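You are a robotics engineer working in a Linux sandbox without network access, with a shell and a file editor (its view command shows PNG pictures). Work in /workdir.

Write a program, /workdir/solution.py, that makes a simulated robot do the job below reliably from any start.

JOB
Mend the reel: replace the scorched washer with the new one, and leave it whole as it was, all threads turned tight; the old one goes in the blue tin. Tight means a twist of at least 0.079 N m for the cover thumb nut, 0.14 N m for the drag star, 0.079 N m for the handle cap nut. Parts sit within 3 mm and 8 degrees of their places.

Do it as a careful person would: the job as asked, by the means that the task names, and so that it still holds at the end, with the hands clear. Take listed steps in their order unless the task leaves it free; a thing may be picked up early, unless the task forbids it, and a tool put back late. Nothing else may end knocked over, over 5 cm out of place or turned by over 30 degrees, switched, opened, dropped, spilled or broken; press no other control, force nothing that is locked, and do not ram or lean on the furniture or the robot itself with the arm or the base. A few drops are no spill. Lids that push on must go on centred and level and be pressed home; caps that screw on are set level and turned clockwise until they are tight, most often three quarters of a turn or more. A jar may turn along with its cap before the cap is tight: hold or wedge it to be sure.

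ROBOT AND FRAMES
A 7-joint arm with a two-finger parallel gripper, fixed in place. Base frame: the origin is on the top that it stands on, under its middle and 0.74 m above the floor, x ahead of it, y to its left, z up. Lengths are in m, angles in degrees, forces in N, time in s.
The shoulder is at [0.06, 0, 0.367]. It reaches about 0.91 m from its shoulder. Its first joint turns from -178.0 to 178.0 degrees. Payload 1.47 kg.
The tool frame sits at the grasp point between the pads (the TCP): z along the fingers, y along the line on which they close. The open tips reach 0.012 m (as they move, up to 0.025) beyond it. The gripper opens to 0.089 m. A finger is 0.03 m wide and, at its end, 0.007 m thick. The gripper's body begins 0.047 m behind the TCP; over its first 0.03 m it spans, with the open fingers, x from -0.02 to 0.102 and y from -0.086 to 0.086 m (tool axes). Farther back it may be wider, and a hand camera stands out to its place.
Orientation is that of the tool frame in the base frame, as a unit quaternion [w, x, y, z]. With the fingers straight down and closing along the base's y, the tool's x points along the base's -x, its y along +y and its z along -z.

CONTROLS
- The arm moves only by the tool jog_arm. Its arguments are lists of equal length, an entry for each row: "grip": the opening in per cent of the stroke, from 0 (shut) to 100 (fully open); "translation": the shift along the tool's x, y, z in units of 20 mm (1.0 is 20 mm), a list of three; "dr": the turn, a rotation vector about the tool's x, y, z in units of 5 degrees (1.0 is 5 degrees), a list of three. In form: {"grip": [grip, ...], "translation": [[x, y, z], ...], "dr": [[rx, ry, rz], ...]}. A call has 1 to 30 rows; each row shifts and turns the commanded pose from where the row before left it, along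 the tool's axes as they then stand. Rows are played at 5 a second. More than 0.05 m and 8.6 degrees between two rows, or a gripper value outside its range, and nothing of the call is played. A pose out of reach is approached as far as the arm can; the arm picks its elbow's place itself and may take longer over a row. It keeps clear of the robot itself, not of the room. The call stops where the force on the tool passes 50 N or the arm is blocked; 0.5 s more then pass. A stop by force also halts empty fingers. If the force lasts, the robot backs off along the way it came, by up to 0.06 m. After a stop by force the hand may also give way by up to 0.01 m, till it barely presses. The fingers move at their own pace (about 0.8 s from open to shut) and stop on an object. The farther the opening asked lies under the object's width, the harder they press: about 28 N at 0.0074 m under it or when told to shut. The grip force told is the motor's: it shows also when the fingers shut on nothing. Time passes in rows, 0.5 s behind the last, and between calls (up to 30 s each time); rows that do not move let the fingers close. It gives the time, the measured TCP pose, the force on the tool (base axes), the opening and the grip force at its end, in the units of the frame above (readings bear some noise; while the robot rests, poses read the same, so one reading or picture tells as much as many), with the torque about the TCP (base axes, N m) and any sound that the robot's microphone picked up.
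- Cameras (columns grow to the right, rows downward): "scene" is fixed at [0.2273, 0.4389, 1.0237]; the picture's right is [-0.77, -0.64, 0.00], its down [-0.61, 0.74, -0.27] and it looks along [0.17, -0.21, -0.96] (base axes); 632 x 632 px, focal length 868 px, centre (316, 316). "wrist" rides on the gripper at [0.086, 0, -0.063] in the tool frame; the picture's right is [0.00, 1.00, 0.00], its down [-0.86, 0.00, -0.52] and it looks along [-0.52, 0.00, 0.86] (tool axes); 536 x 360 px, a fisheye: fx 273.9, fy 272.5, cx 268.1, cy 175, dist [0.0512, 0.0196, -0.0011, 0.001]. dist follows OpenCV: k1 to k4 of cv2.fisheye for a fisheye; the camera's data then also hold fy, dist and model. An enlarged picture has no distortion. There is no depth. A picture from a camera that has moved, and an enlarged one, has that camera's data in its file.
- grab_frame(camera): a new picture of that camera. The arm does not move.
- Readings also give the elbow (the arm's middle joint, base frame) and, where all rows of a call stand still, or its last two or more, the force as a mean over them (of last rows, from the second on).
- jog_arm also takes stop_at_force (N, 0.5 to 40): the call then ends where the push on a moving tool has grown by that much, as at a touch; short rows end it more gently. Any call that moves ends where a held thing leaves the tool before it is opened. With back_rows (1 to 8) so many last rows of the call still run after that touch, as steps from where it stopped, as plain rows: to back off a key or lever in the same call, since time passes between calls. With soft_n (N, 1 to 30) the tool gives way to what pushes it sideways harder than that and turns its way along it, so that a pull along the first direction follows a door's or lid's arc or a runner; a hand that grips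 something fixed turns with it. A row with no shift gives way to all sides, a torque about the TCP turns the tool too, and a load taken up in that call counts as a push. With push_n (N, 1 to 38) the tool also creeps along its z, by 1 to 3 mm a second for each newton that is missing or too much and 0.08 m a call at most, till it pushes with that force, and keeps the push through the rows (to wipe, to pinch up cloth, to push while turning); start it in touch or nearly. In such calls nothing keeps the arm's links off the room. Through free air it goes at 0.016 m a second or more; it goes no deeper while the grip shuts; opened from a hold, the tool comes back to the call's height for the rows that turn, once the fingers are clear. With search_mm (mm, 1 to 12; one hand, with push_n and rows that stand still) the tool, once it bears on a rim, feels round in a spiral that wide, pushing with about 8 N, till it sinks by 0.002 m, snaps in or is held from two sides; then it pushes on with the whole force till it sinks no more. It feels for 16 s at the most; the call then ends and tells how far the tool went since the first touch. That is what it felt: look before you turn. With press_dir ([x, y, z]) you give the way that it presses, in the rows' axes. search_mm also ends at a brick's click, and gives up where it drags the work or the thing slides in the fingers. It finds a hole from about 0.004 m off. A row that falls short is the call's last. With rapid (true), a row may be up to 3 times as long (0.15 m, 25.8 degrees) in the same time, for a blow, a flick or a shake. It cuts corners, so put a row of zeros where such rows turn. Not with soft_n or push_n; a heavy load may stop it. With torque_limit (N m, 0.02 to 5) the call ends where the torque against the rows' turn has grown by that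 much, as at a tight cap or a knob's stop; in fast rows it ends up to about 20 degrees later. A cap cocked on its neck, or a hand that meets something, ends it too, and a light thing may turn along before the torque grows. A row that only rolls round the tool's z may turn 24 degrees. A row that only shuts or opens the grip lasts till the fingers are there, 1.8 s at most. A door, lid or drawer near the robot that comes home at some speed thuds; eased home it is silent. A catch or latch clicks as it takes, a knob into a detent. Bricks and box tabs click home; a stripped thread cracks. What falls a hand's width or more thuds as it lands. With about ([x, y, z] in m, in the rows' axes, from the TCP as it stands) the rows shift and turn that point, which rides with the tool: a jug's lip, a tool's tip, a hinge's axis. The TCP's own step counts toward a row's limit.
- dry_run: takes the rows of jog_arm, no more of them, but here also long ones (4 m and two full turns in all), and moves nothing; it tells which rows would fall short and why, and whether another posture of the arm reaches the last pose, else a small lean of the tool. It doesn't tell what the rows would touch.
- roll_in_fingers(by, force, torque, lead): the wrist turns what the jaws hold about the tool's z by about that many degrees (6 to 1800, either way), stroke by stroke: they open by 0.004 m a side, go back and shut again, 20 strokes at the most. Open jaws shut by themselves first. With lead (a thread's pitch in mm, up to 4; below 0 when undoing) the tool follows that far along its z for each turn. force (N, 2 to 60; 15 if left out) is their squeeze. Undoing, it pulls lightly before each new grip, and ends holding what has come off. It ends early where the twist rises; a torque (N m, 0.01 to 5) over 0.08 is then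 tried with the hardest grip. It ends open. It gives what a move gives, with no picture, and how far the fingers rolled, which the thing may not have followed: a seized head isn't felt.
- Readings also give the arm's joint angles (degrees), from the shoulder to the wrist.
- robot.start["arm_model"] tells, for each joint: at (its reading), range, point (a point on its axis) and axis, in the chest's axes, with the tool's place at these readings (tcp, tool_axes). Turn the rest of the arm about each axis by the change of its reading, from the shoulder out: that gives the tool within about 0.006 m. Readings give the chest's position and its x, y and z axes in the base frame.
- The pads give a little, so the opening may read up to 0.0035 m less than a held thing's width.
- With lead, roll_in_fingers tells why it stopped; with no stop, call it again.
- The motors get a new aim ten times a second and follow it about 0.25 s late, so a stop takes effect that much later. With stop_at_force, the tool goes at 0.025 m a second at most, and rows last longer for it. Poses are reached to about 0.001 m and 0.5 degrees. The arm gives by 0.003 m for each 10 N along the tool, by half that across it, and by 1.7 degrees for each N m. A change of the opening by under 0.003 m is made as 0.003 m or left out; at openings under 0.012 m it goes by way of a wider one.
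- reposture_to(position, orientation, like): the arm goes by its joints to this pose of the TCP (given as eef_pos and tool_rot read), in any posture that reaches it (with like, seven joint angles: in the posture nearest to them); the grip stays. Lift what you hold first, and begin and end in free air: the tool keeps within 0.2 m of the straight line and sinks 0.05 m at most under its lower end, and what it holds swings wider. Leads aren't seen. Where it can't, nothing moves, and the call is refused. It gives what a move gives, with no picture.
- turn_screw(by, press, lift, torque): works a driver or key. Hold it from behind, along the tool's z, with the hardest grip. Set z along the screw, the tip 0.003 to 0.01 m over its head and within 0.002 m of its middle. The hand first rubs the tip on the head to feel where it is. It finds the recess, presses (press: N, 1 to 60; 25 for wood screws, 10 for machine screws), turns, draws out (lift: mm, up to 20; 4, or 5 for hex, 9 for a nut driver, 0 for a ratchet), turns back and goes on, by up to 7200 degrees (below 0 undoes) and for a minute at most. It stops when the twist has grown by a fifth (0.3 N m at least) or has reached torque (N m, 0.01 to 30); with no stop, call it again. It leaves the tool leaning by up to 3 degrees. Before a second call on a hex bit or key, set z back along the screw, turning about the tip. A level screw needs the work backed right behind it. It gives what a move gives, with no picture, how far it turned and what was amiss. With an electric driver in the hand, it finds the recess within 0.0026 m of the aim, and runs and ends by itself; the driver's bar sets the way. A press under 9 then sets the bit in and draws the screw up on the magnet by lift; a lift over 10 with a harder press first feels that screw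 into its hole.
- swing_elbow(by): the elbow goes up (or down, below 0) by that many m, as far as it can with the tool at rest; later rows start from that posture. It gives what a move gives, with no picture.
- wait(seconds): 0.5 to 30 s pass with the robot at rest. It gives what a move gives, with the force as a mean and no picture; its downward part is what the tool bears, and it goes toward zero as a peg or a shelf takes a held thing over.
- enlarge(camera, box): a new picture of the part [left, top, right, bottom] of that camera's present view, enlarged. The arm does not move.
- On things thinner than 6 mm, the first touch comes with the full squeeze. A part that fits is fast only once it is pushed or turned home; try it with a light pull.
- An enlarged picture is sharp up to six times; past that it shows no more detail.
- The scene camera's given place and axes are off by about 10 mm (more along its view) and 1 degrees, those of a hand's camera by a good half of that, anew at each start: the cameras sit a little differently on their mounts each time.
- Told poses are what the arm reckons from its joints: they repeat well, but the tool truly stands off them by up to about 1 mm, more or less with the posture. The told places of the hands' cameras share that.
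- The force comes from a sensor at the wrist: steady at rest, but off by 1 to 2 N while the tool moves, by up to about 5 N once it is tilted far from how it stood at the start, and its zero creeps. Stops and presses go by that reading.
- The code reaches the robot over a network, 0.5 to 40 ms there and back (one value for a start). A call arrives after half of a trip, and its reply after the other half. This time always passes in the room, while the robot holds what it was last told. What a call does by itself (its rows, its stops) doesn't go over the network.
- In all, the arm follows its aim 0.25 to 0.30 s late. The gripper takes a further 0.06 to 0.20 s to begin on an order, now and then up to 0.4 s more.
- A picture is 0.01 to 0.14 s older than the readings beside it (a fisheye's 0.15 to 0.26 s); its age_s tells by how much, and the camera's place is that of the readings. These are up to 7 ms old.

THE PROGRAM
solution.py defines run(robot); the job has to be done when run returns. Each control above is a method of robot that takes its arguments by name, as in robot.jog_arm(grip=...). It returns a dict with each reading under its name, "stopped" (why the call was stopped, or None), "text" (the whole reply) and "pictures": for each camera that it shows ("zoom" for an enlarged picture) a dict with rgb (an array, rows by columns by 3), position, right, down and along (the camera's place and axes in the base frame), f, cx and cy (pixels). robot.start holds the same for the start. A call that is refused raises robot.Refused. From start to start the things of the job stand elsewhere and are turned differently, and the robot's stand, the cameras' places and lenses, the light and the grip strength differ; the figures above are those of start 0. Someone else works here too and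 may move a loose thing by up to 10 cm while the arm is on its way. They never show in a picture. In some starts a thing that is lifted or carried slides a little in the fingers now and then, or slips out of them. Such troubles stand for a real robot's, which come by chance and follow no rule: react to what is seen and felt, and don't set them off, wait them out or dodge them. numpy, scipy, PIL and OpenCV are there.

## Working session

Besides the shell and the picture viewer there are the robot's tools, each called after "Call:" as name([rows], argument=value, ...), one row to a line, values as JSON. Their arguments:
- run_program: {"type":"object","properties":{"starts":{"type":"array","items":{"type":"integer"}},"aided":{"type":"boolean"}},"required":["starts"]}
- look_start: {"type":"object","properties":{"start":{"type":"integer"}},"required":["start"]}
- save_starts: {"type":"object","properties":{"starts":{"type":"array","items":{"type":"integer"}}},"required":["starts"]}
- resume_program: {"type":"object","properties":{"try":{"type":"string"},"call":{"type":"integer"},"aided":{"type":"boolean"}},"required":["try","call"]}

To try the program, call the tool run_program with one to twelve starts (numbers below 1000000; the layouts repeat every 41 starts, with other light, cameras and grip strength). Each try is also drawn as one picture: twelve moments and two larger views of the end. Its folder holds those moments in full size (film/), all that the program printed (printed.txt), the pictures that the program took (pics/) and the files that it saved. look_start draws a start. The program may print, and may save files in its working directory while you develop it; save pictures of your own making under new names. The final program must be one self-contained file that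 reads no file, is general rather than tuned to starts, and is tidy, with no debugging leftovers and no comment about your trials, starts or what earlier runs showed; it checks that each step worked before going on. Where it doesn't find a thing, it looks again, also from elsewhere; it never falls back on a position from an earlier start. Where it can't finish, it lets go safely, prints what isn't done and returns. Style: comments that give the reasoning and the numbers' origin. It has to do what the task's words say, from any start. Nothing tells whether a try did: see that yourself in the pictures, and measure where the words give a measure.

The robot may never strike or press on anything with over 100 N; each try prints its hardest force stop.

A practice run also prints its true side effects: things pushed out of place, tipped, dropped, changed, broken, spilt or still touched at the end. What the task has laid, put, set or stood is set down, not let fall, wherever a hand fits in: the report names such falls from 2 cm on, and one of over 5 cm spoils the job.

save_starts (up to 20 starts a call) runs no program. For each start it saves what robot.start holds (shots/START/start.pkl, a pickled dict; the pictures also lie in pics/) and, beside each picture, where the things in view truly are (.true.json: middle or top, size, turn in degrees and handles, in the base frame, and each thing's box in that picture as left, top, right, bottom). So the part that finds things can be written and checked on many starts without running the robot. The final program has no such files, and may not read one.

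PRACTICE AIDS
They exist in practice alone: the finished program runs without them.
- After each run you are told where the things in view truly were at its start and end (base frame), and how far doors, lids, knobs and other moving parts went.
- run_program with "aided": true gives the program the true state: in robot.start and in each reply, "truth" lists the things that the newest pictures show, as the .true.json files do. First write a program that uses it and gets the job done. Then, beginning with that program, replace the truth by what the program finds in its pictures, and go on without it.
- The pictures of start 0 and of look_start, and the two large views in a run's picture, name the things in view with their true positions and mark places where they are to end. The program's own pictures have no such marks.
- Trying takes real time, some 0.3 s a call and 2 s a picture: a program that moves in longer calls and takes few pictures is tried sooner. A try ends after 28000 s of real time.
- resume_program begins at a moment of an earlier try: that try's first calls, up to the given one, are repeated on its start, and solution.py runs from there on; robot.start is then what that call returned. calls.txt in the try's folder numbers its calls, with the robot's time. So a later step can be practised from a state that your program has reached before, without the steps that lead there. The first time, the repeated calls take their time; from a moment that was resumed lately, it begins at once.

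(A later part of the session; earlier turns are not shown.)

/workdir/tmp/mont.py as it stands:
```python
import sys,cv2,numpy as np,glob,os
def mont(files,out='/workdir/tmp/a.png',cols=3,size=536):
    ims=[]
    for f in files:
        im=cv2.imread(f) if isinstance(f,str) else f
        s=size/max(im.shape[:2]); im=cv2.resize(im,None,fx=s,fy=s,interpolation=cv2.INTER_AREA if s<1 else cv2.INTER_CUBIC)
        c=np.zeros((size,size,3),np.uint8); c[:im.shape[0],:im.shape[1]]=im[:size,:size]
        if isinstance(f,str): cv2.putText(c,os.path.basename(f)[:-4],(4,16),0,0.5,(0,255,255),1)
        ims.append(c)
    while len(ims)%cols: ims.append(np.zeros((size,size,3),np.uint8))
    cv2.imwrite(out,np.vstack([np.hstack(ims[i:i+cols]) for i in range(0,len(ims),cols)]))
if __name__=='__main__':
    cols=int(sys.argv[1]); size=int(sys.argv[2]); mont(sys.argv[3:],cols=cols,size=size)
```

Call:
run_program(starts=[39])

```text
start 39: the program ran to its end; ended at 70 s after 81 calls; force stops 0; side effects: none; picture: runs/007_start39/film.png
truly, at the start (base frame, m): new washer middle [0.269, -0.283, 0.033], turned 135.0 degrees; reel side cover middle [0.308, -0.484, 0.103], turned 135.0 degrees; drag sleeve middle [0.289, -0.465, 0.112], turned 135.0 degrees; reel handle middle [0.277, -0.453, 0.159], turned 135.0 degrees; cover thumb nut middle [0.349, -0.474, 0.112], turned 135.0 degrees; cover thumb nut middle [0.298, -0.525, 0.112], turned 135.0 degrees; drag star middle [0.289, -0.465, 0.129], turned 135.0 degrees; handle cap nut middle [0.289, -0.465, 0.151], turned 135.0 degrees; tin top [0.177, -0.191, 0.022], turned 135.0 degrees; blue tin middle [0.177, -0.191, 0.029], turned 135.0 degrees
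truly, at the end (base frame, m): new washer middle [0.269, -0.283, 0.033], turned 135.0 degrees; reel side cover middle [0.308, -0.484, 0.103], turned 135.0 degrees; drag sleeve middle [0.289, -0.465, 0.112], turned 135.0 degrees; reel handle middle [0.277, -0.453, 0.159], turned 135.0 degrees; cover thumb nut middle [0.349, -0.474, 0.112], turned 135.0 degrees; cover thumb nut middle [0.298, -0.525, 0.112], turned 135.0 degrees; drag star middle [0.289, -0.465, 0.129], turned 135.0 degrees; handle cap nut middle [0.289, -0.465, 0.151], turned 135.0 degrees; tin top [0.177, -0.191, 0.022], turned 135.0 degrees; trolling reel frame middle [0.306, -0.486, 0.086], turned 135.0 degrees; reel project board middle [0.336, -0.456, 0.018], turned 135.0 degrees; reel leaflet middle [0.084, -0.624, 0.133], turned 133.0 degrees; blue tin middle [0.177, -0.191, 0.029], turned 135.0 degrees
deg [ 0.06 -0.15  0.03] t 47.7 0.0
step [-10.   0.   0.] (0, 0, 0) 1 [] err mm [ 0.07 -0.42  0.6 ] deg [ 0.17 -0.19  0.18] t 48.5 0.0
step [-10.   0.   0.] (0, 0, 0) 1 [] err mm [0.1  0.49 0.2 ] deg [ 0.06 -0.15  0.03] t 49.3 0.0
step [-10.   0.   0.] (0, 0, 0) 1 [] err mm [0.13 0.14 0.6 ] deg [ 0.06 -0.15  0.18] t 50.1 0.0
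step [0. 0. 0.] (0, 0, 20) 1 [] err mm [-0.08  0.78 -0.2 ] deg [ 0.23 -0.28  0.25] t 50.8 0.0
step [0. 0. 0.] (0, 0, 20) 1 [] err mm [-0.22  0.78 -0.1 ] deg [-0.24 -0.09  0.22] t 51.6 0.0
step [0. 0. 0.] (0, 0, 20) 1 [] err mm [-0.15  0.42  0.1 ] deg [0.   0.   0.27] t 52.4 0.0
step [0. 0. 0.] (0, 0, 20) 1 [] err mm [-0.22 -0.07  0.  ] deg [0.   0.   0.33] t 53.2 0.0
step [0. 0. 0.] (0, 0, -20) 1 [] err mm [-0.29 -0.14 -0.1 ] deg [ 0.09  0.07 -0.21] t 53.9 -0.01
step [0. 0. 0.] (0, 0, -20) 1 [] err mm [-0.29 -0.14 -0.1 ] deg [-0.01  0.16 -0.19] t 54.7 0.0
step [0. 0. 0.] (0, 0, -20) 1 [] err mm [-0.15 -0.28  0.  ] deg [-0.04  0.16 -0.16] t 55.5 0.0
step [0. 0. 0.] (0, 0, -20) 1 [] err mm [-0.22 -0.21  0.  ] deg [-0.11  0.04 -0.23] t 56.3 0.0
step [0. 0. 0.] (0, 0, 0.5) 1 [] err mm [-0.37  0.07  0.  ] deg [-0.11  0.04  0.04] t 57.0 0.0
step [0. 0. 0.] (0, 0, 0.5) 1 [] err mm [-0.37  0.07  0.1 ] deg [-0.11  0.04  0.01] t 57.8 0.01
step [0. 0. 0.] (0, 0, 0.5) 1 [] err mm [-0.37  0.07  0.1 ] deg [-0.11  0.05  0.02] t 58.6 0.0
step [0. 0. 0.] (0, 0, 0.5) 1 [] err mm [-0.44  0.14  0.2 ] deg [-0.11  0.05  0.03] t 59.4 0.0
step [0. 0. 0.] (0, 0, 0.5) 1 [] err mm [-0.44  0.14  0.2 ] deg [-0.1   0.05  0.04] t 60.1 0.0
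step [0. 0. 0.] (0, 0, 0.5) 1 [] err mm [-0.44  0.14  0.2 ] deg [-0.1   0.05  0.01] t 60.9 0.0
step [0. 0. 3.] (0, 0, 0) 3 ['stop_at_force'] err mm [-0.08  0.21  0.7 ] deg [-0.1   0.05  0.01] t 62.1 0.0
step [0. 0. 3.] (0, 0, 0) 3 ['stop_at_force'] err mm [-0.01  0.42  0.  ] deg [-0.1   0.05  0.01] t 63.3 0.01
step [0. 0. 3.] (0, 0, 0) 3 ['stop_at_force'] err mm [0.13 0.42 0.5 ] deg [-0.1   0.05  0.01] t 64.5 0.01
step [0. 0. 3.] (0, 0, 0) 3 ['stop_at_force'] err mm [0.13 0.28 0.2 ] deg [-0.1   0.05  0.01] t 65.6 -0.01
step [0. 0. 0.] (0, 0, 20) 2 ['torque_limit'] err mm [ 0.13 -0.   -0.2 ] deg [0.   0.   0.08] t 66.6 0.0
step [0. 0. 0.] (0, 0, 20) 2 ['torque_limit'] err mm [0.06 0.35 0.2 ] deg [0.   0.   0.06] t 67.6 0.0
step [0. 0. 0.] (0, 0, 20) 2 ['torque_limit'] err mm [ 0.34 -0.21 -0.1 ] deg [ 0.    0.   -0.18] t 68.6 0.0
step [0. 0. 0.] (0, 0, 20) 2 ['torque_limit'] err mm [0.2  0.07 0.  ] deg [ 0.05 -0.1   0.05] t 69.5 0.01
```

```bash
cd /workdir; cat $(ls -d runs/* | tail -1)/printed.txt | cut -c1-150
```

```text
#1 repost t=3.5 p=[ 0.2883 -0.4658  0.2496] yaw=-45.13 tilt=[-0.0179  0.2555] w=0.0887 ff=0.0 F=[0.0, 0.1, -0.3] T=[-0.02, 0.0, 0.0] stop=None dt=1.3
step [0. 0. 0.] (0, 0, 0) 1 [] err mm [0.13 0.14 0.1 ] deg [ 0.06 -0.15  0.03] t 4.2 0.0
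step [0. 0. 0.] (0, 0, 0) 1 [] err mm [0.2  0.21 0.1 ] deg [ 0.06 -0.15  0.03] t 5.0 -0.01
step [0.2 0.  0. ] (0, 0, 0) 1 [] err mm [0.   0.21 0.1 ] deg [ 0.06 -0.15  0.03] t 5.8 0.01
step [0.2 0.  0. ] (0, 0, 0) 1 [] err mm [-0.27  0.14  0.1 ] deg [ 0.06 -0.15  0.03] t 6.6 0.0
step [0.2 0.  0. ] (0, 0, 0) 1 [] err mm [-0.4   0.21  0.1 ] deg [ 0.06 -0.15  0.03] t 7.3 0.0
step [0.2 0.  0. ] (0, 0, 0) 1 [] err mm [0.18 0.14 0.  ] deg [ 0.06 -0.15  0.03] t 8.1 0.0
step [0.2 0.  0. ] (0, 0, 0) 1 [] err mm [-0.16  0.14  0.1 ] deg [ 0.06 -0.15  0.03] t 8.9 0.0
step [0.2 0.  0. ] (0, 0, 0) 1 [] err mm [-0.29  0.21  0.  ] deg [ 0.06 -0.15  0.03] t 9.7 0.0
step [0.2 0.  0. ] (0, 0, 0) 1 [] err mm [-0.49  0.21  0.  ] deg [ 0.06 -0.15  0.03] t 10.4 0.0
step [0.2 0.  0. ] (0, 0, 0) 1 [] err mm [-0.27  0.21  0.  ] deg [ 0.06 -0.15  0.03] t 11.2 -0.01
step [0.2 0.  0. ] (0, 0, 0) 1 [] err mm [0.1  0.21 0.  ] deg [ 0.06 -0.15  0.03] t 12.0 0.0
step [0.2 0.  0. ] (0, 0, 0) 1 [] err mm [-0.1   0.21  0.  ] deg [ 0.06 -0.15  0.03] t 12.8 0.0
step [-0.2  0.   0. ] (0, 0, 0) 1 [] err mm [0.1  0.21 0.  ] deg [ 0.06 -0.15  0.03] t 13.5 0.0
step [-0.2  0.   0. ] (0, 0, 0) 1 [] err mm [0.3  0.21 0.  ] deg [ 0.06 -0.15  0.03] t 14.3 0.0
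step [-0.2  0.   0. ] (0, 0, 0) 1 [] err mm [0.36 0.07 0.  ] deg [ 0.06 -0.15  0.03] t 15.1 0.0
step [-0.2  0.   0. ] (0, 0, 0) 1 [] err mm [-0.22  0.14  0.1 ] deg [ 0.06 -0.15  0.03] t 15.9 0.01
step [-0.2  0.   0. ] (0, 0, 0) 1 [] err mm [0.12 0.14 0.1 ] deg [ 0.06 -0.15  0.03] t 16.6 0.0
step [-0.2  0.   0. ] (0, 0, 0) 1 [] err mm [0.25 0.07 0.1 ] deg [ 0.06 -0.15  0.03] t 17.4 0.0
step [-0.2  0.   0. ] (0, 0, 0) 1 [] err mm [0.45 0.21 0.1 ] deg [ 0.06 -0.15  0.03] t 18.2 0.0
step [-0.2  0.   0. ] (0, 0, 0) 1 [] err mm [-0.27  0.42  0.1 ] deg [ 0.06 -0.15  0.18] t 19.0 0.0
step [-0.2  0.   0. ] (0, 0, 0) 1 [] err mm [0.   0.35 0.  ] deg [ 0.06 -0.15  0.03] t 19.8 0.0
step [-0.2  0.   0. ] (0, 0, 0) 1 [] err mm [0.2  0.35 0.  ] deg [ 0.06 -0.15  0.03] t 20.5 0.0
step [0.  0.5 0. ] (0, 0, 0) 1 [] err mm [ 0.2  -0.15  0.  ] deg [ 0.06 -0.15  0.03] t 21.3 0.0
step [0.  0.5 0. ] (0, 0, 0) 1 [] err mm [-0.01  0.27  0.3 ] deg [ 0.06 -0.15  0.18] t 22.1 0.0
step [0.  0.5 0. ] (0, 0, 0) 1 [] err mm [-0.01 -0.37  0.4 ] deg [ 0.06 -0.15  0.03] t 22.9 0.0
step [0.  0.5 0. ] (0, 0, 0) 1 [] err mm [-0.01  0.12  0.1 ] deg [ 0.06 -0.15  0.18] t 23.6 0.0
step [0.  0.5 0. ] (0, 0, 0) 1 [] err mm [ 0.06 -0.59  0.1 ] deg [ 0.06 -0.15  0.03] t 24.4 0.0
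step [0.  0.5 0. ] (0, 0, 0) 1 [] err mm [-0.08  0.46  0.1 ] deg [ 0.06 -0.15  0.18] t 25.2 0.0
step [ 0.  -0.5  0. ] (0, 0, 0) 1 [] err mm [-0.01  0.75  0.1 ] deg [ 0.06 -0.15  0.03] t 26.0 0.0
step [ 0.  -0.5  0. ] (0, 0, 0) 1 [] err mm [0.13 0.12 0.3 ] deg [ 0.06 -0.15  0.03] t 26.7 0.0
step [ 0.  -0.5  0. ] (0, 0, 0) 1 [] err mm [0.13 0.76 0.2 ] deg [ 0.06 -0.15  0.03] t 27.5 0.0
step [ 0.  -0.5  0. ] (0, 0, 0) 1 [] err mm [ 0.06 -0.36  0.3 ] deg [ 0.06 -0.15  0.03] t 28.3 0.01
step [ 0.  -0.5  0. ] (0, 0, 0) 1 [] err mm [0.06 0.28 0.3 ] deg [ 0.06 -0.15  0.03] t 29.1 0.0
step [ 0.  -0.5  0. ] (0, 0, 0) 1 [] err mm [ 0.2  -0.21  0.3 ] deg [ 0.06 -0.15  0.03] t 29.8 0.0
step [0. 0. 1.] (0, 0, 0) 1 [] err mm [ 0.2  -0.07  0.4 ] deg [ 0.06 -0.15  0.03] t 30.6 0.0
step [0. 0. 1.] (0, 0, 0) 1 [] err mm [ 0.13 -0.    0.5 ] deg [ 0.06 -0.15  0.03] t 31.4 0.0
step [0. 0. 1.] (0, 0, 0) 1 [] err mm [ 0.48  0.07 -0.1 ] deg [ 0.06 -0.15  0.03] t 32.2 0.0
step [0. 0. 1.] (0, 0, 0) 1 [] err mm [-0.01 -0.28 -0.6 ] deg [ 0.06 -0.15  0.03] t 32.9 0.0
step [0. 0. 1.] (0, 0, 0) 1 [] err mm [-0.08 -0.07  0.6 ] deg [ 0.06 -0.15  0.03] t 33.7 0.0
step [0. 0. 1.] (0, 0, 0) 1 [] err mm [-0.08 -0.07 -0.3 ] deg [ 0.06 -0.15  0.03] t 34.5 0.0
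step [ 0.  0. -3.] (0, 0, 0) 1 [] err mm [0.06 0.07 0.5 ] deg [ 0.06 -0.15  0.03] t 35.3 0.0
step [ 0.  0. -3.] (0, 0, 0) 1 [] err mm [ 0.06 -0.21  0.1 ] deg [ 0.06 -0.15  0.18] t 36.0 0.0
step [ 0.  0. -3.] (0, 0, 0) 1 [] err mm [ 0.27 -0.28  0.  ] deg [ 0.06 -0.15  0.18] t 36.8 0.0
step [ 0.  0. -3.] (0, 0, 0) 1 [] err mm [ 0.41 -0.28 -0.1 ] deg [ 0.06 -0.15  0.03] t 37.6 0.0
step [ 0.  0. -3.] (0, 0, 0) 1 [] err mm [ 0.13 -0.28  0.  ] deg [ 0.06 -0.15  0.03] t 38.4 -0.01
step [ 0.  0. -3.] (0, 0, 0) 1 [] err mm [-0.08 -0.35  0.  ] deg [ 0.06 -0.15  0.03] t 39.1 0.0
step [0. 0. 3.] (0, 0, 0) 3 [] err mm [ 0.55 -0.71  0.4 ] deg [ 0.17 -0.19  0.18] t 40.3 0.0
step [0. 0. 3.] (0, 0, 0) 3 [] err mm [ 0.27 -0.42 -0.4 ] deg [ 0.06 -0.15  0.18] t 41.5 0.01
step [0. 0. 3.] (0, 0, 0) 3 [] err mm [ 0.34 -0.21  0.  ] deg [ 0.17 -0.19  0.18] t 42.7 0.0
step [0. 0. 3.] (0, 0, 0) 3 [] err mm [-0.08 -0.49 -0.5 ] deg [ 0.06 -0.15  0.18] t 43.9 0.0
step [10.  0.  0.] (0, 0, 0) 1 [] err mm [-0.47 -0.21  0.4 ] deg [ 0.06 -0.15  0.03] t 44.6 0.0
step [10.  0.  0.] (0, 0, 0) 1 [] err mm [-0.07  0.14  0.  ] deg [ 0.17 -0.19  0.18] t 45.4 0.01
step [10.  0.  0.] (0, 0, 0) 1 [] err mm [-0.45  0.42 -0.2 ] deg [ 0.06 -0.15  0.03] t 46.2 0.0
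step [10.  0.  0.] (0, 0, 0) 1 [] err mm [-0.06  0.35 -0.1 ] deg [ 0.17 -0.19  0.18] t 47.0 0.0
step [-10.   0.   0.] (0, 0, 0) 1 [] err mm [0.32 0.21 0.3 ] deg [ 0.06 -0.15  0.03] t 47.7 0.0
step [-10.   0.   0.] (0, 0, 0) 1 [] err mm [ 0.07 -0.42  0.6 ] deg [ 0.17 -0.19  0.18] t 48.5 0.0
step [-10.   0.   0.] (0, 0, 0) 1 [] err mm [0.1  0.49 0.2 ] deg [ 0.06 -0.15  0.03] t 49.3 0.0
step [-10.   0.   0.] (0, 0, 0) 1 [] err mm [0.13 0.14 0.6 ] deg [ 0.06 -0.15  0.18] t 50.1 0.0
step [0. 0. 0.] (0, 0, 20) 1 [] err mm [-0.08  0.78 -0.2 ] deg [ 0.23 -0.28  0.25] t 50.8 0.0
step [0. 0. 0.] (0, 0, 20) 1 [] err mm [-0.22  0.78 -0.1 ] deg [-0.24 -0.09  0.22] t 51.6 0.0
step [0. 0. 0.] (0, 0, 20) 1 [] err mm [-0.15  0.42  0.1 ] deg [0.   0.   0.27] t 52.4 0.0
step [0. 0. 0.] (0, 0, 20) 1 [] err mm [-0.22 -0.07  0.  ] deg [0.   0.   0.33] t 53.2 0.0
step [0. 0. 0.] (0, 0, -20) 1 [] err mm [-0.29 -0.14 -0.1 ] deg [ 0.09  0.07 -0.21] t 53.9 -0.01
step [0. 0. 0.] (0, 0, -20) 1 [] err mm [-0.29 -0.14 -0.1 ] deg [-0.01  0.16 -0.19] t 54.7 0.0
step [0. 0. 0.] (0, 0, -20) 1 [] err mm [-0.15 -0.28  0.  ] deg [-0.04  0.16 -0.16] t 55.5 0.0
step [0. 0. 0.] (0, 0, -20) 1 [] err mm [-0.22 -0.21  0.  ] deg [-0.11  0.04 -0.23] t 56.3 0.0
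step [0. 0. 0.] (0, 0, 0.5) 1 [] err mm [-0.37  0.07  0.  ] deg [-0.11  0.04  0.04] t 57.0 0.0
step [0. 0. 0.] (0, 0, 0.5) 1 [] err mm [-0.37  0.07  0.1 ] deg [-0.11  0.04  0.01] t 57.8 0.01
step [0. 0. 0.] (0, 0, 0.5) 1 [] err mm [-0.37  0.07  0.1 ] deg [-0.11  0.05  0.02] t 58.6 0.0
step [0. 0. 0.] (0, 0, 0.5) 1 [] err mm [-0.44  0.14  0.2 ] deg [-0.11  0.05  0.03] t 59.4 0.0
step [0. 0. 0.] (0, 0, 0.5) 1 [] err mm [-0.44  0.14  0.2 ] deg [-0.1   0.05  0.04] t 60.1 0.0
step [0. 0. 0.] (0, 0, 0.5) 1 [] err mm [-0.44  0.14  0.2 ] deg [-0.1   0.05  0.01] t 60.9 0.0
step [0. 0. 3.] (0, 0, 0) 3 ['stop_at_force'] err mm [-0.08  0.21  0.7 ] deg [-0.1   0.05  0.01] t 62.1 0.0
step [0. 0. 3.] (0, 0, 0) 3 ['stop_at_force'] err mm [-0.01  0.42  0.  ] deg [-0.1   0.05  0.01] t 63.3 0.01
step [0. 0. 3.] (0, 0, 0) 3 ['stop_at_force'] err mm [0.13 0.42 0.5 ] deg [-0.1   0.05  0.01] t 64.5 0.01
step [0. 0. 3.] (0, 0, 0) 3 ['stop_at_force'] err mm [0.13 0.28 0.2 ] deg [-0.1   0.05  0.01] t 65.6 -0.01
step [0. 0. 0.] (0, 0, 20) 2 ['torque_limit'] err mm [ 0.13 -0.   -0.2 ] deg [0.   0.   0.08] t 66.6 0.0
step [0. 0. 0.] (0, 0, 20) 2 ['torque_limit'] err mm [0.06 0.35 0.2 ] deg [0.   0.   0.06] t 67.6 0.0
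step [0. 0. 0.] (0, 0, 20) 2 ['torque_limit'] err mm [ 0.34 -0.21 -0.1 ] deg [ 0.    0.   -0.18] t 68.6 0.0
step [0. 0. 0.] (0, 0, 20) 2 ['torque_limit'] err mm [0.2  0.07 0.  ] deg [ 0.05 -0.1   0.05] t 69.5 0.01
```

```bash
cd /workdir; cat > dev/base.py <<'E'
import time
import numpy as np
from scipy.spatial.transform import Rotation as Rot
np.set_printoptions(precision=4, suppress=True, linewidth=200)

def down(yaw):
    c,s=np.cos(np.radians(yaw)),np.sin(np.radians(yaw))
    return np.array([[c,s,0],[s,-c,0],[0,0,-1.]])
def pose(r):
    w,x,y,z=r['tool_rot']
    return np.array(r['eef_pos'],float), Rot.from_quat([x,y,z,w]).as_matrix()
def yaw_of(R): return np.degrees(np.arctan2(R[1,0],R[0,0]))
def reach(w): return np.interp(w,[0,.018,.036,.0527,.0887],[.0245,.0256,.025,.0228,.0125])
def proj(pic,P):
    d=np.array(P)-pic['position']; x,y,z=d@pic['right'],d@pic['down'],d@pic['along']
    if pic.get('model')=='fisheye':
        r=np.hypot(x,y); t=np.arctan2(r,z); k=pic['dist']; td=t*(1+k[0]*t**2+k[1]*t**4+k[2]*t**6+k[3]*t**8)
        return np.array([pic['cx']+pic['f']*td*x/r,pic['cy']+pic['fy']*td*y/r])
    return np.array([pic['cx']+pic['f']*x/z,pic['cy']+pic['f']*y/z])
C=np.array([0.3076,-0.4844,0]); X=np.array([-1,1,0])/2**.5; Y=np.array([-1,-1,0])/2**.5; YAW=-45
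W=lambda x,y,z:C+x*X+y*Y+[0,0,z]
class A:
    def __init__(s,robot):
        s.rb=robot; s.r=robot.start; s.grip=min(100,s.r['width']/0.000888); s.n=0; s.p,s.R=pose(s.r)
        s.pics=dict(robot.start.get('pictures',{}))
    def call(s,name,**k):
        t=time.time(); r=getattr(s.rb,name)(**k); s.n+=1
        if 'eef_pos' in r: s.r=r
        s.dt=time.time()-t
        return r
    def sync(s):
        s.p,R=pose(s.r); s.R=down(yaw_of(R))
    def show(s,tag=''):
        r=s.r;p,R=pose(r); d=p-C; F=np.array(r['ft_force'])
        extra=[l for l in r['text'].split('\n') if l.split(':')[0] not in('t','eef_pos','tool_rot','ft_force','wrist_torque','width','finger_force','joint angles','elbow','chest position','chest axes',"joints allow a turn about the tool's z of")]
        print(f"#{s.n} {tag} t={r['t']:.0f} p=({d@X*1e3:.1f},{d@Y*1e3:.1f},{p[2]*1e3:.1f}) tip={(p[2]-reach(r['width']))*1e3:.1f} yaw={yaw_of(R)-YAW:.1f} w={r['width']*1e3:.1f} ff={r['finger_force']} F=({F@X:.1f},{F@Y:.1f},{F[2]:.1f}) Tz={r['wrist_torque'][2]}",' | '.join(extra)[:300])
    def go(s,p1=None,yaw=None,w=None,step=0.03,astep=8,R1=None,n=1,**k):
        p,R=s.p,s.R
        if p1 is None: p1=p
        if R1 is None: R1=R if yaw is None else down(YAW+yaw)
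        if w is not None: s.grip=min(100,w/0.000888)
        rv=Rot.from_matrix(R.T@R1).as_rotvec(); d=np.array(p1)-p
        n=int(max(n,np.ceil(np.linalg.norm(d)/step),np.ceil(np.degrees(np.linalg.norm(rv))/astep)))
        T=[];D=[]
        for i in range(n):
            Ri=R@Rot.from_rotvec(rv*i/n).as_matrix()
            T.append((Ri.T@d/n/0.02).tolist()); D.append((np.degrees(rv)/n/5).tolist())
        s.p,s.R=np.array(p1,float),R1
        for i in range(0,n,30):
            r=s.call('jog_arm',grip=[s.grip]*len(T[i:i+30]),translation=T[i:i+30],dr=D[i:i+30],**k)
            if r['stopped']: s.sync(); break
        if 'push_n' in k or 'soft_n' in k: s.sync()
        return r
    def dz(s,d,**k): return s.go(s.p+[0,0,d],**k)
    def repost(s,p,yaw,like=None):
        R=down(YAW+yaw); x,y,z,w=Rot.from_matrix(R).as_quat()
        k={} if like is None else dict(like=like)
        s.p,s.R=np.array(p,float),R
        return s.call('reposture_to',position=list(map(float,p)),orientation=[w,x,y,z],**k)
    def scene(s,P,half=0.06):
        if 'scene' not in s.pics: s.pics['scene']=s.call('grab_frame',camera='scene')['pictures']['scene']
        pic=s.pics['scene']; u=proj(pic,P); h=half*pic['f']/np.linalg.norm(np.array(P)-pic['position'])
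        return s.call('enlarge',camera='scene',box=[int(u[0]-h),int(u[1]-h),int(u[0]+h),int(u[1]+h)])
    def wrist(s,P=None,h=50):
        p,R=pose(s.r)
        pic=dict(position=p+R@[0.086,0,-0.063],right=R@[0,1,0],down=R@[-.856,0,-.517],along=R@[-.517,0,.856],f=273.9,fy=272.5,cx=268.1,cy=175,dist=[0.0512,0.0196,-0.0011,0.001],model='fisheye')
        if P is None: P=p+R@[0,0,0.022]
        u=proj(pic,P)
        return s.call('enlarge',camera='wrist',box=[int(u[0]-h),int(u[1]-h),int(u[0]+h),int(u[1]+h)])
E
cat > dev/e3.py <<'E'
def run(robot):
    a=A(robot)
    a.scene(W(0.035,0,0.13),0.07)
    a.repost(W(0.027,0,0.25),0)
    a.go(W(0.027,0,0.21),90,w=0.026); a.scene(W(0.027,0,0.19),0.07); a.wrist(h=70)
    a.go(W(0.027,0,0.21),0)
    a.go(W(0.027,0,0.147+0.0255),step=0.004,stop_at_force=4); a.show('down')
    a.scene(W(0.035,0,0.16),0.07); a.wrist(h=70)
    a.go(w=0.012); a.show('grip')
    a.go(yaw=20,astep=4,torque_limit=0.5); a.show('turn')
    a.go(w=0.024); a.show('open')
    a.go(yaw=-20); a.show('back')
    a.go(w=0.012); a.show('grip')
    for y in (-15,-10,0,10,20):
        a.go(yaw=y,astep=4); a.show('turn')
    a.go(w=0.024); a.show('open')
    a.go(yaw=0); 
    a.scene(W(0.035,0,0.16),0.07); a.wrist(h=70)
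    a.call('roll_in_fingers',by=-180,force=15,lead=-0.8); a.show('roll')
    a.scene(W(0.035,0,0.16),0.07); a.wrist(h=70)
E
cat dev/base.py dev/e3.py > solution.py; cat > tmp/last.sh <<'E'
#!/bin/bash
ls -d /workdir/runs/* | sort | tail -1
E
chmod +x tmp/last.sh
```

```text
(no output)
```

Call:
run_program(starts=[13])

```text
start 13: the program ran to its end; ended at 66 s after 26 calls; force stops 0; side effects: rl handle is still touched; picture: runs/008_start13/film.png
truly, at the start (base frame, m): new washer middle [0.269, -0.283, 0.033], turned 135.0 degrees; reel side cover middle [0.308, -0.484, 0.103], turned 135.0 degrees; drag sleeve middle [0.289, -0.465, 0.112], turned 135.0 degrees; reel handle middle [0.277, -0.453, 0.159], turned 135.0 degrees; cover thumb nut middle [0.349, -0.474, 0.112], turned 135.0 degrees; cover thumb nut middle [0.298, -0.525, 0.112], turned 135.0 degrees; drag star middle [0.289, -0.465, 0.129], turned 135.0 degrees; handle cap nut middle [0.289, -0.465, 0.151], turned 135.0 degrees; tin top [0.177, -0.191, 0.022], turned 135.0 degrees; trolling reel frame middle [0.306, -0.486, 0.086], turned 135.0 degrees; reel project board middle [0.336, -0.456, 0.018], turned 135.0 degrees; blue tin middle [0.177, -0.191, 0.029], turned 135.0 degrees
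truly, at the end (base frame, m): new washer middle [0.269, -0.283, 0.033], turned 135.0 degrees; reel side cover middle [0.309, -0.484, 0.103], turned 145.0 degrees; drag sleeve middle [0.287, -0.469, 0.112], turned 145.0 degrees; reel handle middle [0.273, -0.46, 0.16], turned 148.0 degrees; cover thumb nut middle [0.347, -0.467, 0.112], turned 145.0 degrees; cover thumb nut middle [0.306, -0.526, 0.112], turned 145.0 degrees; drag star middle [0.287, -0.469, 0.129], turned 145.0 degrees; handle cap nut middle [0.287, -0.469, 0.151], turned 11.0 degrees; scorched washer middle [0.287, -0.469, 0.097], turned 145.0 degrees; tin top [0.177, -0.191, 0.022], turned 135.0 degrees; trolling reel frame middle [0.308, -0.486, 0.086], turned 145.0 degrees; reel project board middle [0.336, -0.456, 0.018], turned 135.0 degrees; reel leaflet middle [0.069, -0.637, 0.133], turned 122.0 degrees; blue tin middle [0.177, -0.191, 0.029], turned 135.0 degrees; flasher project board middle [0.244, -0.548, -0.163], turned 135.0 degrees
#7 down t=12 p=(27.0,0.3,172.2) tip=146.9 yaw=-0.0 w=26.0 ff=0.1 F=(-0.4,0.3,0.0) Tz=0.0 
#10 grip t=14 p=(27.1,-0.4,172.2) tip=146.8 yaw=0.1 w=15.2 ff=16.6 F=(1.8,-1.8,0.9) Tz=-0.01 mean force: [0.12, 1.53, 0.46]
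#11 turn t=16 p=(27.0,-0.4,172.2) tip=146.8 yaw=19.8 w=15.2 ff=17.3 F=(0.6,-0.8,0.3) Tz=0.01 
#12 open t=17 p=(27.2,0.0,172.5) tip=147.1 yaw=19.9 w=23.6 ff=0.1 F=(-0.3,-0.3,0.0) Tz=0.0 mean force: [0.35, 0.33, 0.09]
#13 back t=18 p=(27.3,0.1,172.2) tip=146.8 yaw=-20.0 w=23.6 ff=0.0 F=(0.0,0.3,-0.2) Tz=0.0 
#14 grip t=20 p=(27.0,-0.0,172.7) tip=147.2 yaw=-19.9 w=15.6 ff=17.8 F=(-0.5,0.4,-0.1) Tz=0.0 mean force: [0.22, -0.32, 0.03]
#15 turn t=20 p=(26.9,-0.1,172.7) tip=147.2 yaw=-15.0 w=15.6 ff=17.8 F=(0.4,0.2,0.6) Tz=-0.01 
#16 turn t=21 p=(26.8,0.1,172.6) tip=147.1 yaw=-9.9 w=15.6 ff=18.1 F=(-0.7,0.0,0.1) Tz=0.01 
#17 turn t=22 p=(26.7,-0.1,172.6) tip=147.1 yaw=-0.0 w=15.6 ff=17.7 F=(-0.4,-0.5,-0.3) Tz=-0.01 
#18 turn t=24 p=(26.7,-0.3,172.6) tip=147.1 yaw=10.1 w=15.6 ff=18.1 F=(-0.4,0.1,0.3) Tz=0.0 
#19 turn t=25 p=(26.8,-0.4,172.6) tip=147.1 yaw=19.9 w=15.6 ff=18.5 F=(1.9,-2.1,1.4) Tz=0.01 
#20 open t=26 p=(26.6,-0.0,172.6) tip=147.2 yaw=20.0 w=23.6 ff=0.1 F=(-0.4,-0.1,0.0) Tz=0.0 mean force: [0.27, 0.4, 0.2]
#24 roll t=66 p=(28.7,2.1,176.3) tip=150.9 yaw=137.3 w=24.4 ff=0.1 F=(2.3,0.6,-0.7) Tz=-0.02 mean force: [-1.91, 0.88, -0.33] | fingers rolled: -180.0 | strokes: 6
```

```bash
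cd /workdir; L=$(tmp/last.sh); python3 tmp/mont.py 3 600 $L/pics/*zoom.png
```

```text
(no output)
```

View /workdir/tmp/a.png

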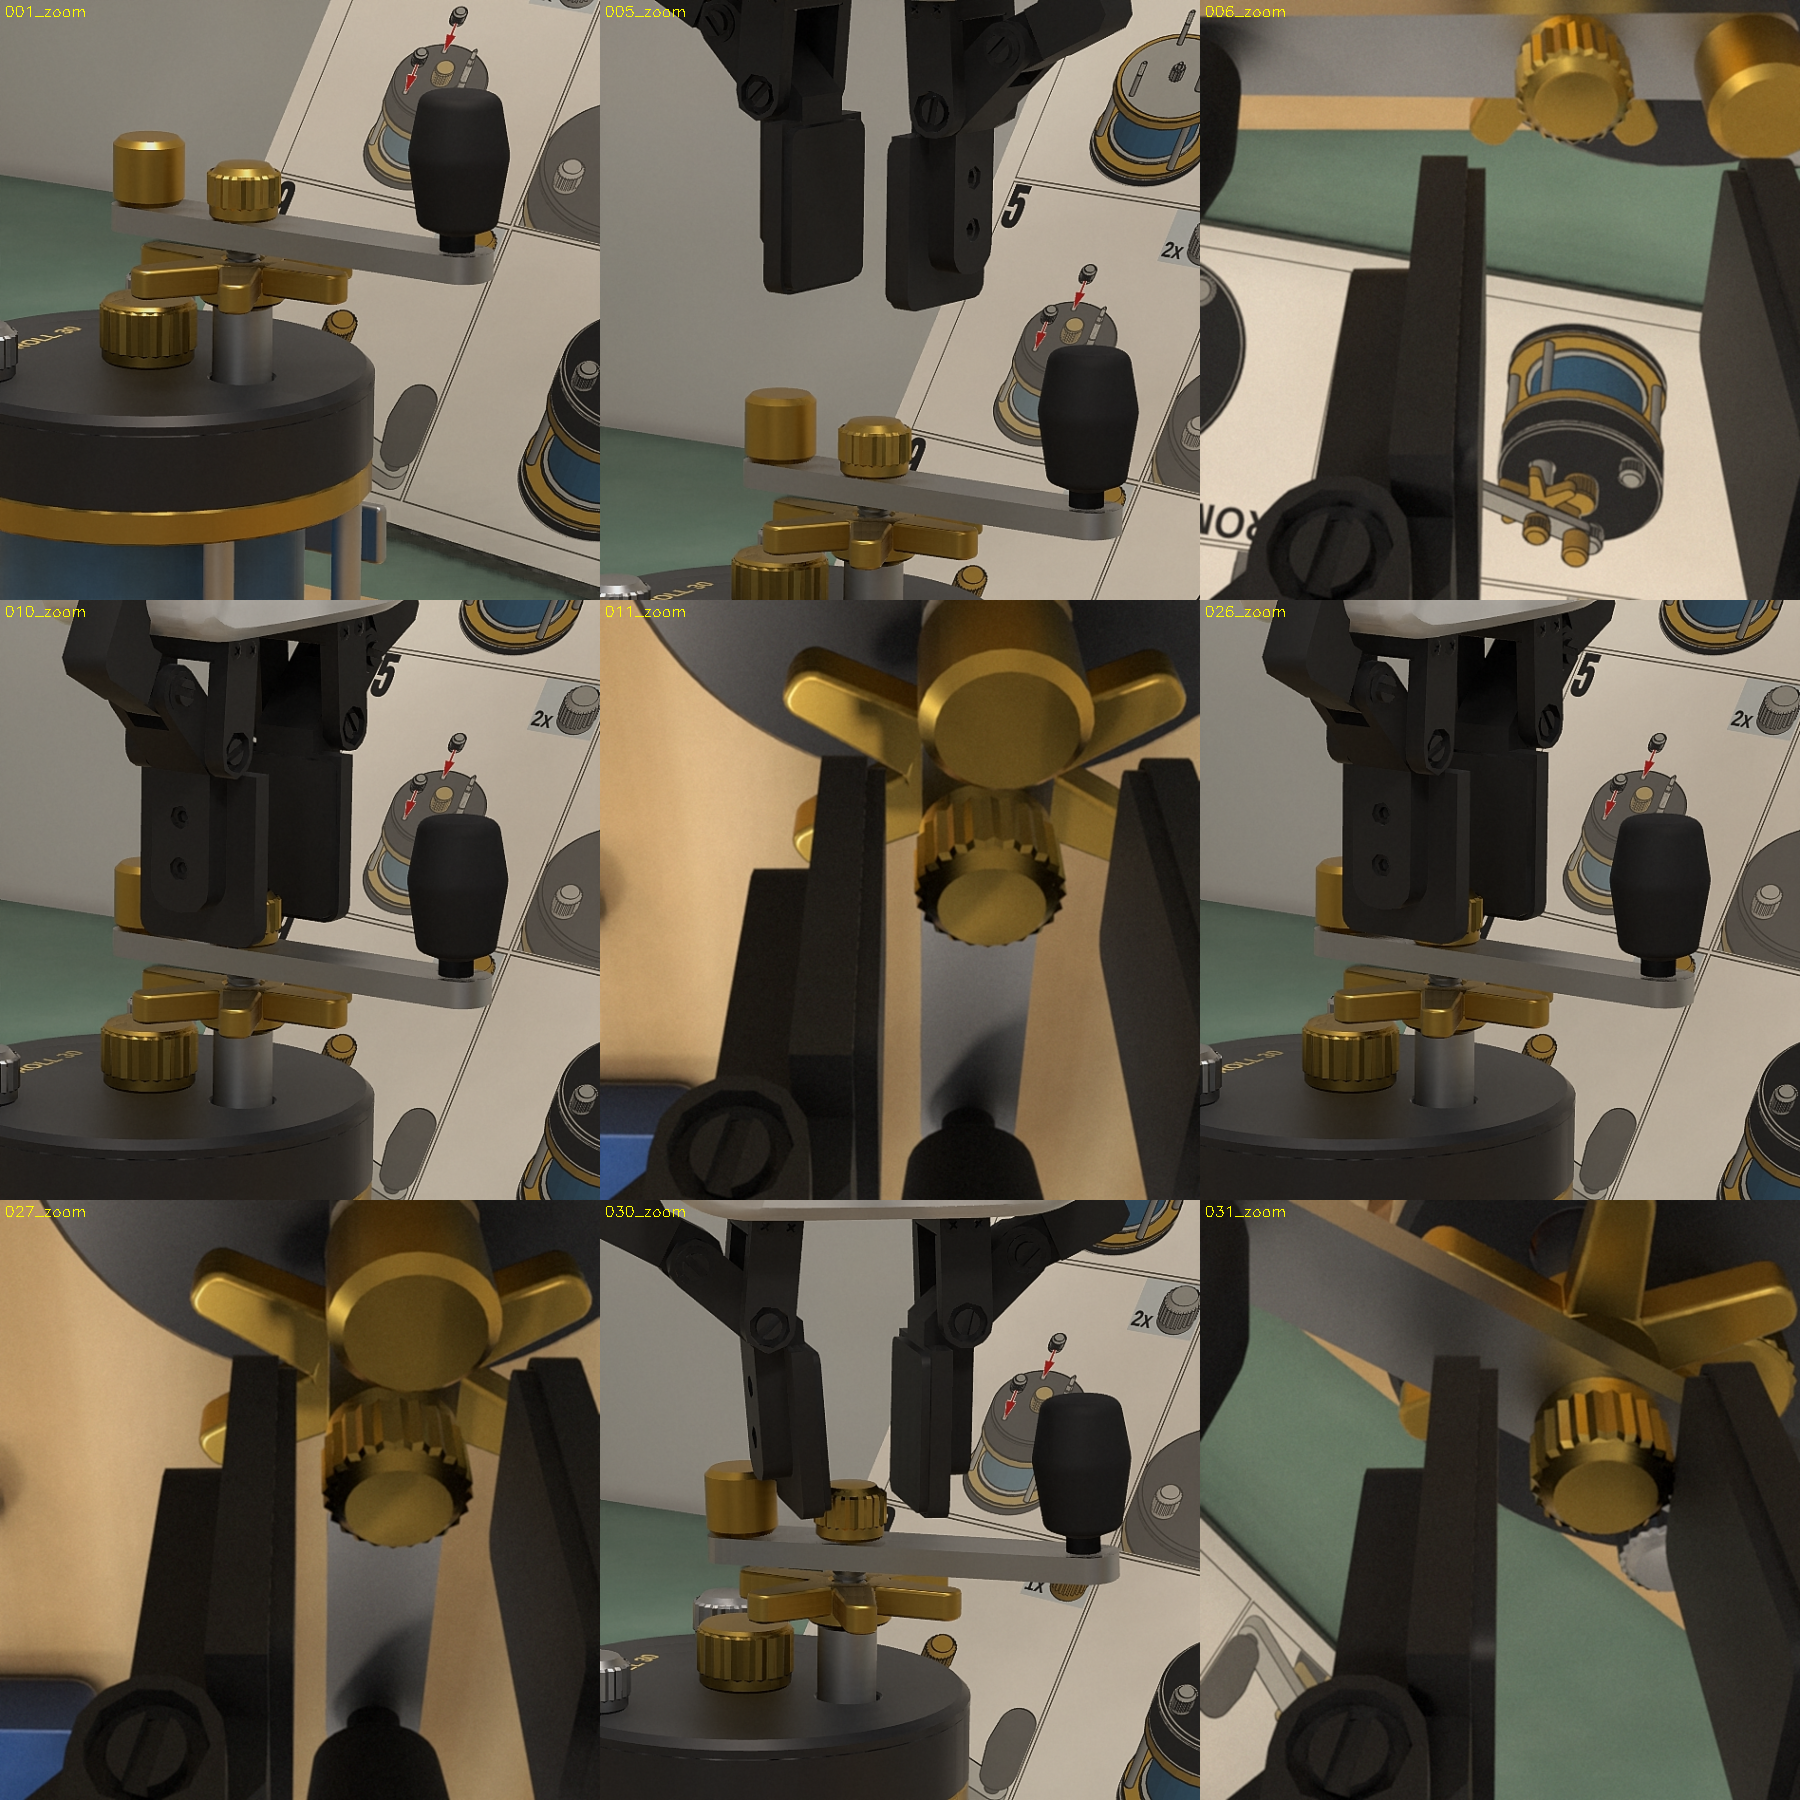

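```bash
cd /workdir; L=$(tmp/last.sh); ls $L/film; python3 tmp/mont.py 4 480 $L/film/0[1-9]*.png $L/film/1*.png shots/10/pics/000_scene.png
```

```text
00_0s.png
01_7s.png
02_7s.png
03_12s.png
04_12s.png
05_19s.png
06_19s.png
07_24s.png
08_24s.png
09_66s.png
10_66s.png
11_66s.png
```

View /workdir/tmp/a.png

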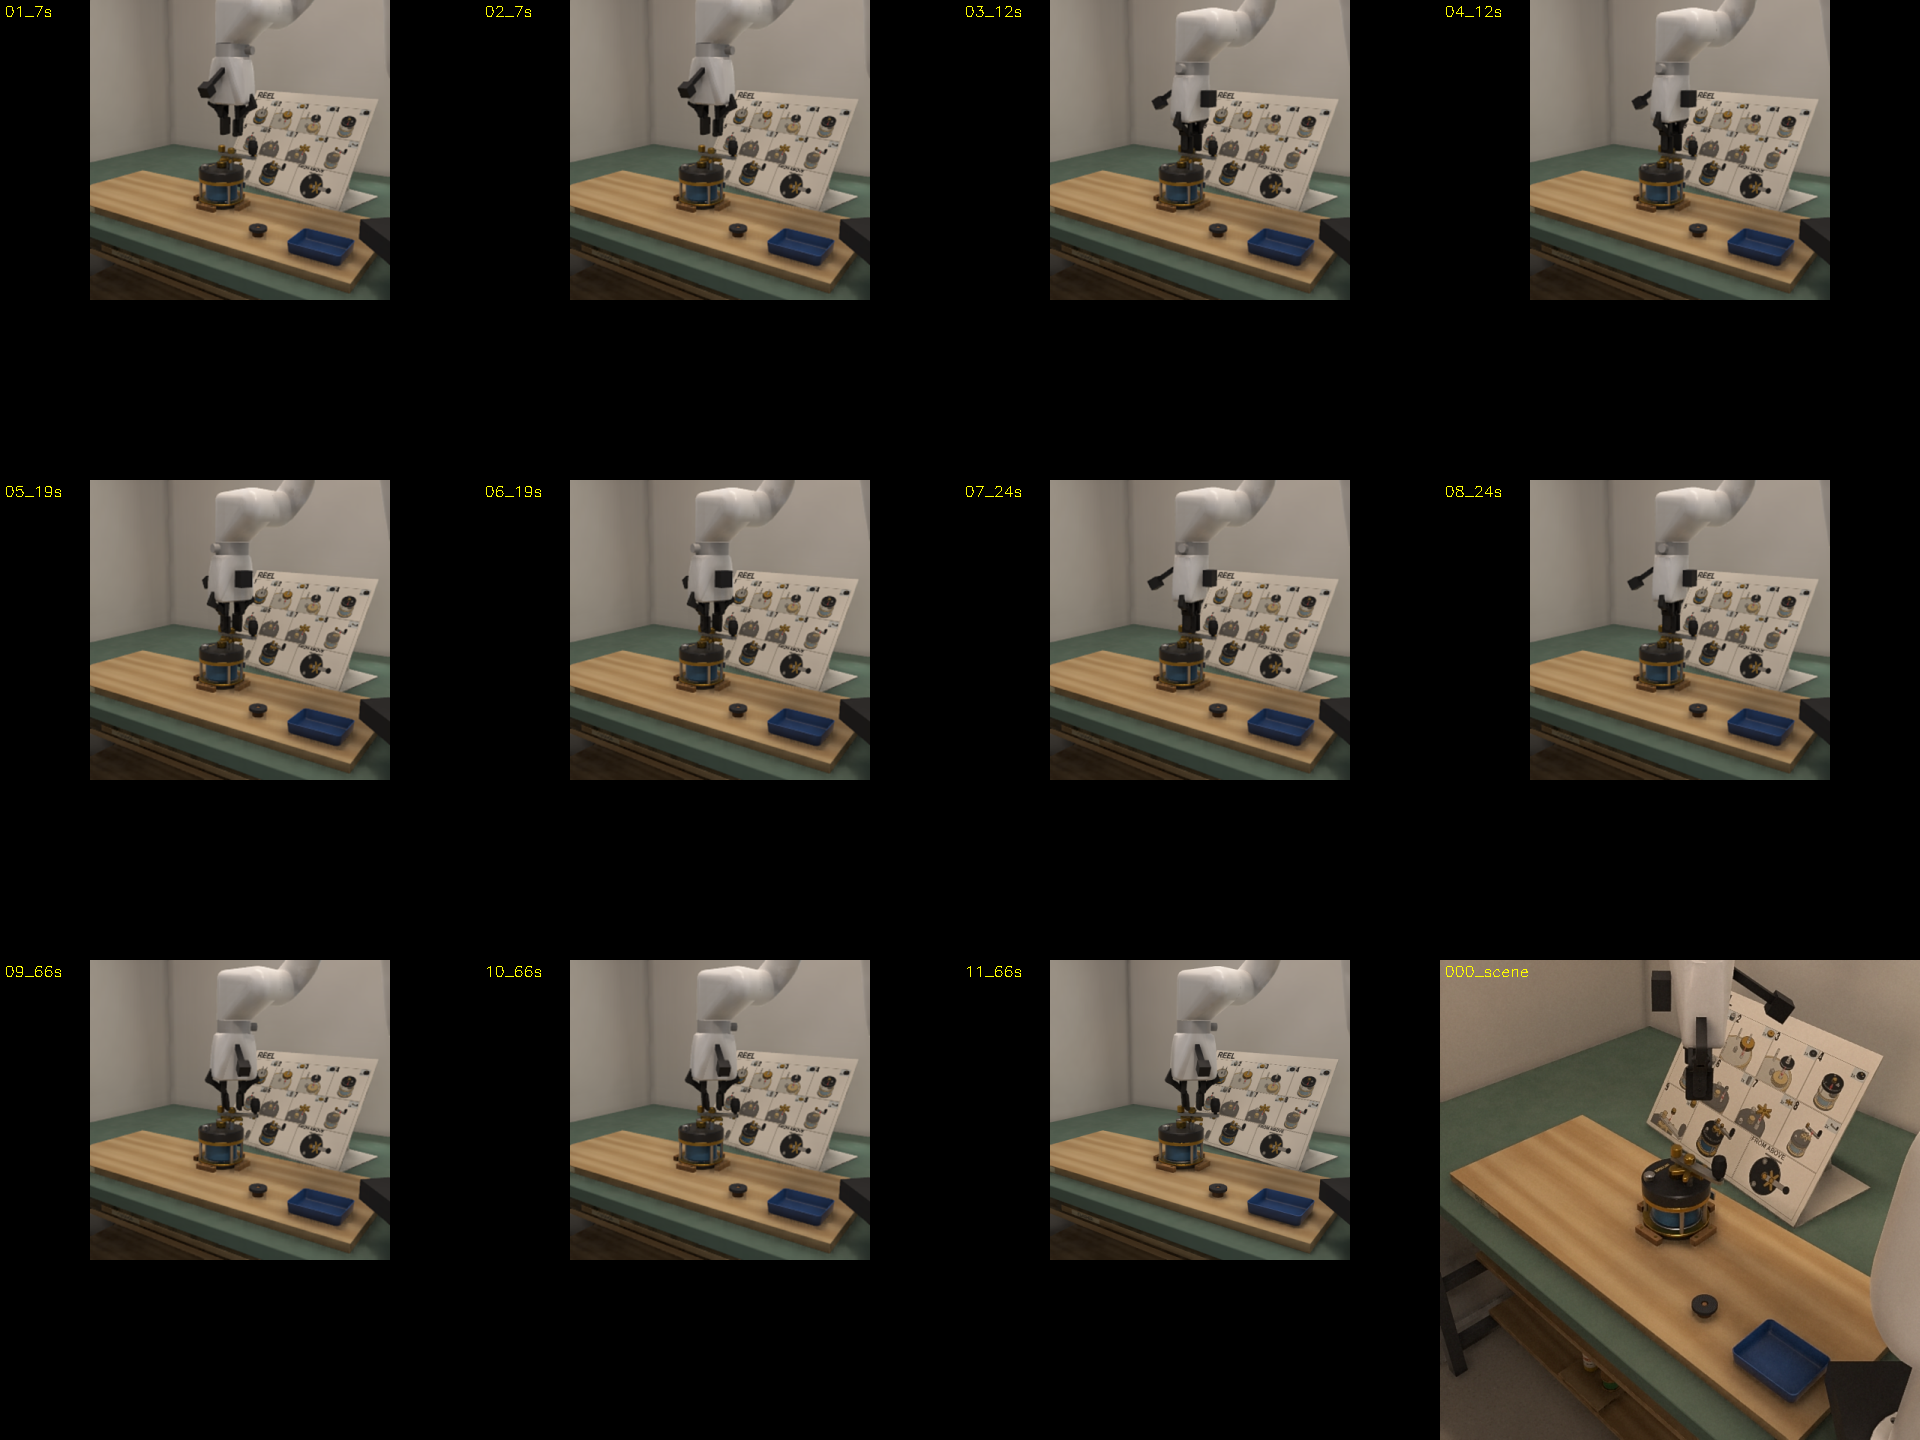

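```bash
cd /workdir; cat >> dev/base.py <<'E'
    def rows(s,rows,**k):
        # rows: (width, dz up, dyaw ccw)
        g=[min(100,w/0.000888) for w,_,_ in rows]; T=[[0,0,-dz/0.02] for _,dz,_ in rows]; D=[[0,0,-dy/5] for _,_,dy in rows]
        r=s.call('jog_arm',grip=g,translation=T,dr=D,**k); s.grip=g[-1]
        if r['stopped'] or 'push_n' in k:
            p,R=pose(r); s.R=down(yaw_of(R)); s.p=np.array([s.p[0],s.p[1],p[2]])
        else:
            s.p=s.p+[0,0,sum(x[1] for x in rows)]; s.R=down(yaw_of(s.R)+sum(x[2] for x in rows))
        return r
E
cat > dev/e4.py <<'E'
def run(robot):
    a=A(robot)
    a.repost(W(0.027,0,0.25),0)
    a.go(W(0.027,0,0.21),-20,w=0.024)
    a.go(W(0.027,0,0.147+0.0255),step=0.004,stop_at_force=4); a.show('down')
    a.rows([(0.010,0,0)])
    for i in range(8):
        a.rows([(0.010,0,1)]); a.show('break')
    a.rows([(0.010,0,16)]*2)
    for i in range(120):
        a.rows([(0.022,0,0),(0.022,0,-20),(0.022,0,-20),(0.010,0,0),(0.010,0,20),(0.010,0,20)])
        f0=a.r['ft_force'][2]
        a.rows([(0.010,0.0015,0)])
        f=a.r['ft_force'][2]
        if i%9==0: a.show(f'stroke {i} f0={f0}'); a.scene(W(0.035,0,0.16),0.04)
        if f>-1.2:
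            a.rows([(0.010,0.0015,0)]); a.show(f'free? {i}')
            if a.r['ft_force'][2]>-2: break
            a.rows([(0.010,-0.0015,0)])
        a.rows([(0.010,-0.0015+0.0001,0)])
    a.dz(0.02,step=0.003); a.show('lifted'); a.scene(W(0.035,0,0.16),0.04); a.wrist(h=45)
E
cat dev/base.py dev/e4.py > solution.py
```

```text
(no output)
```

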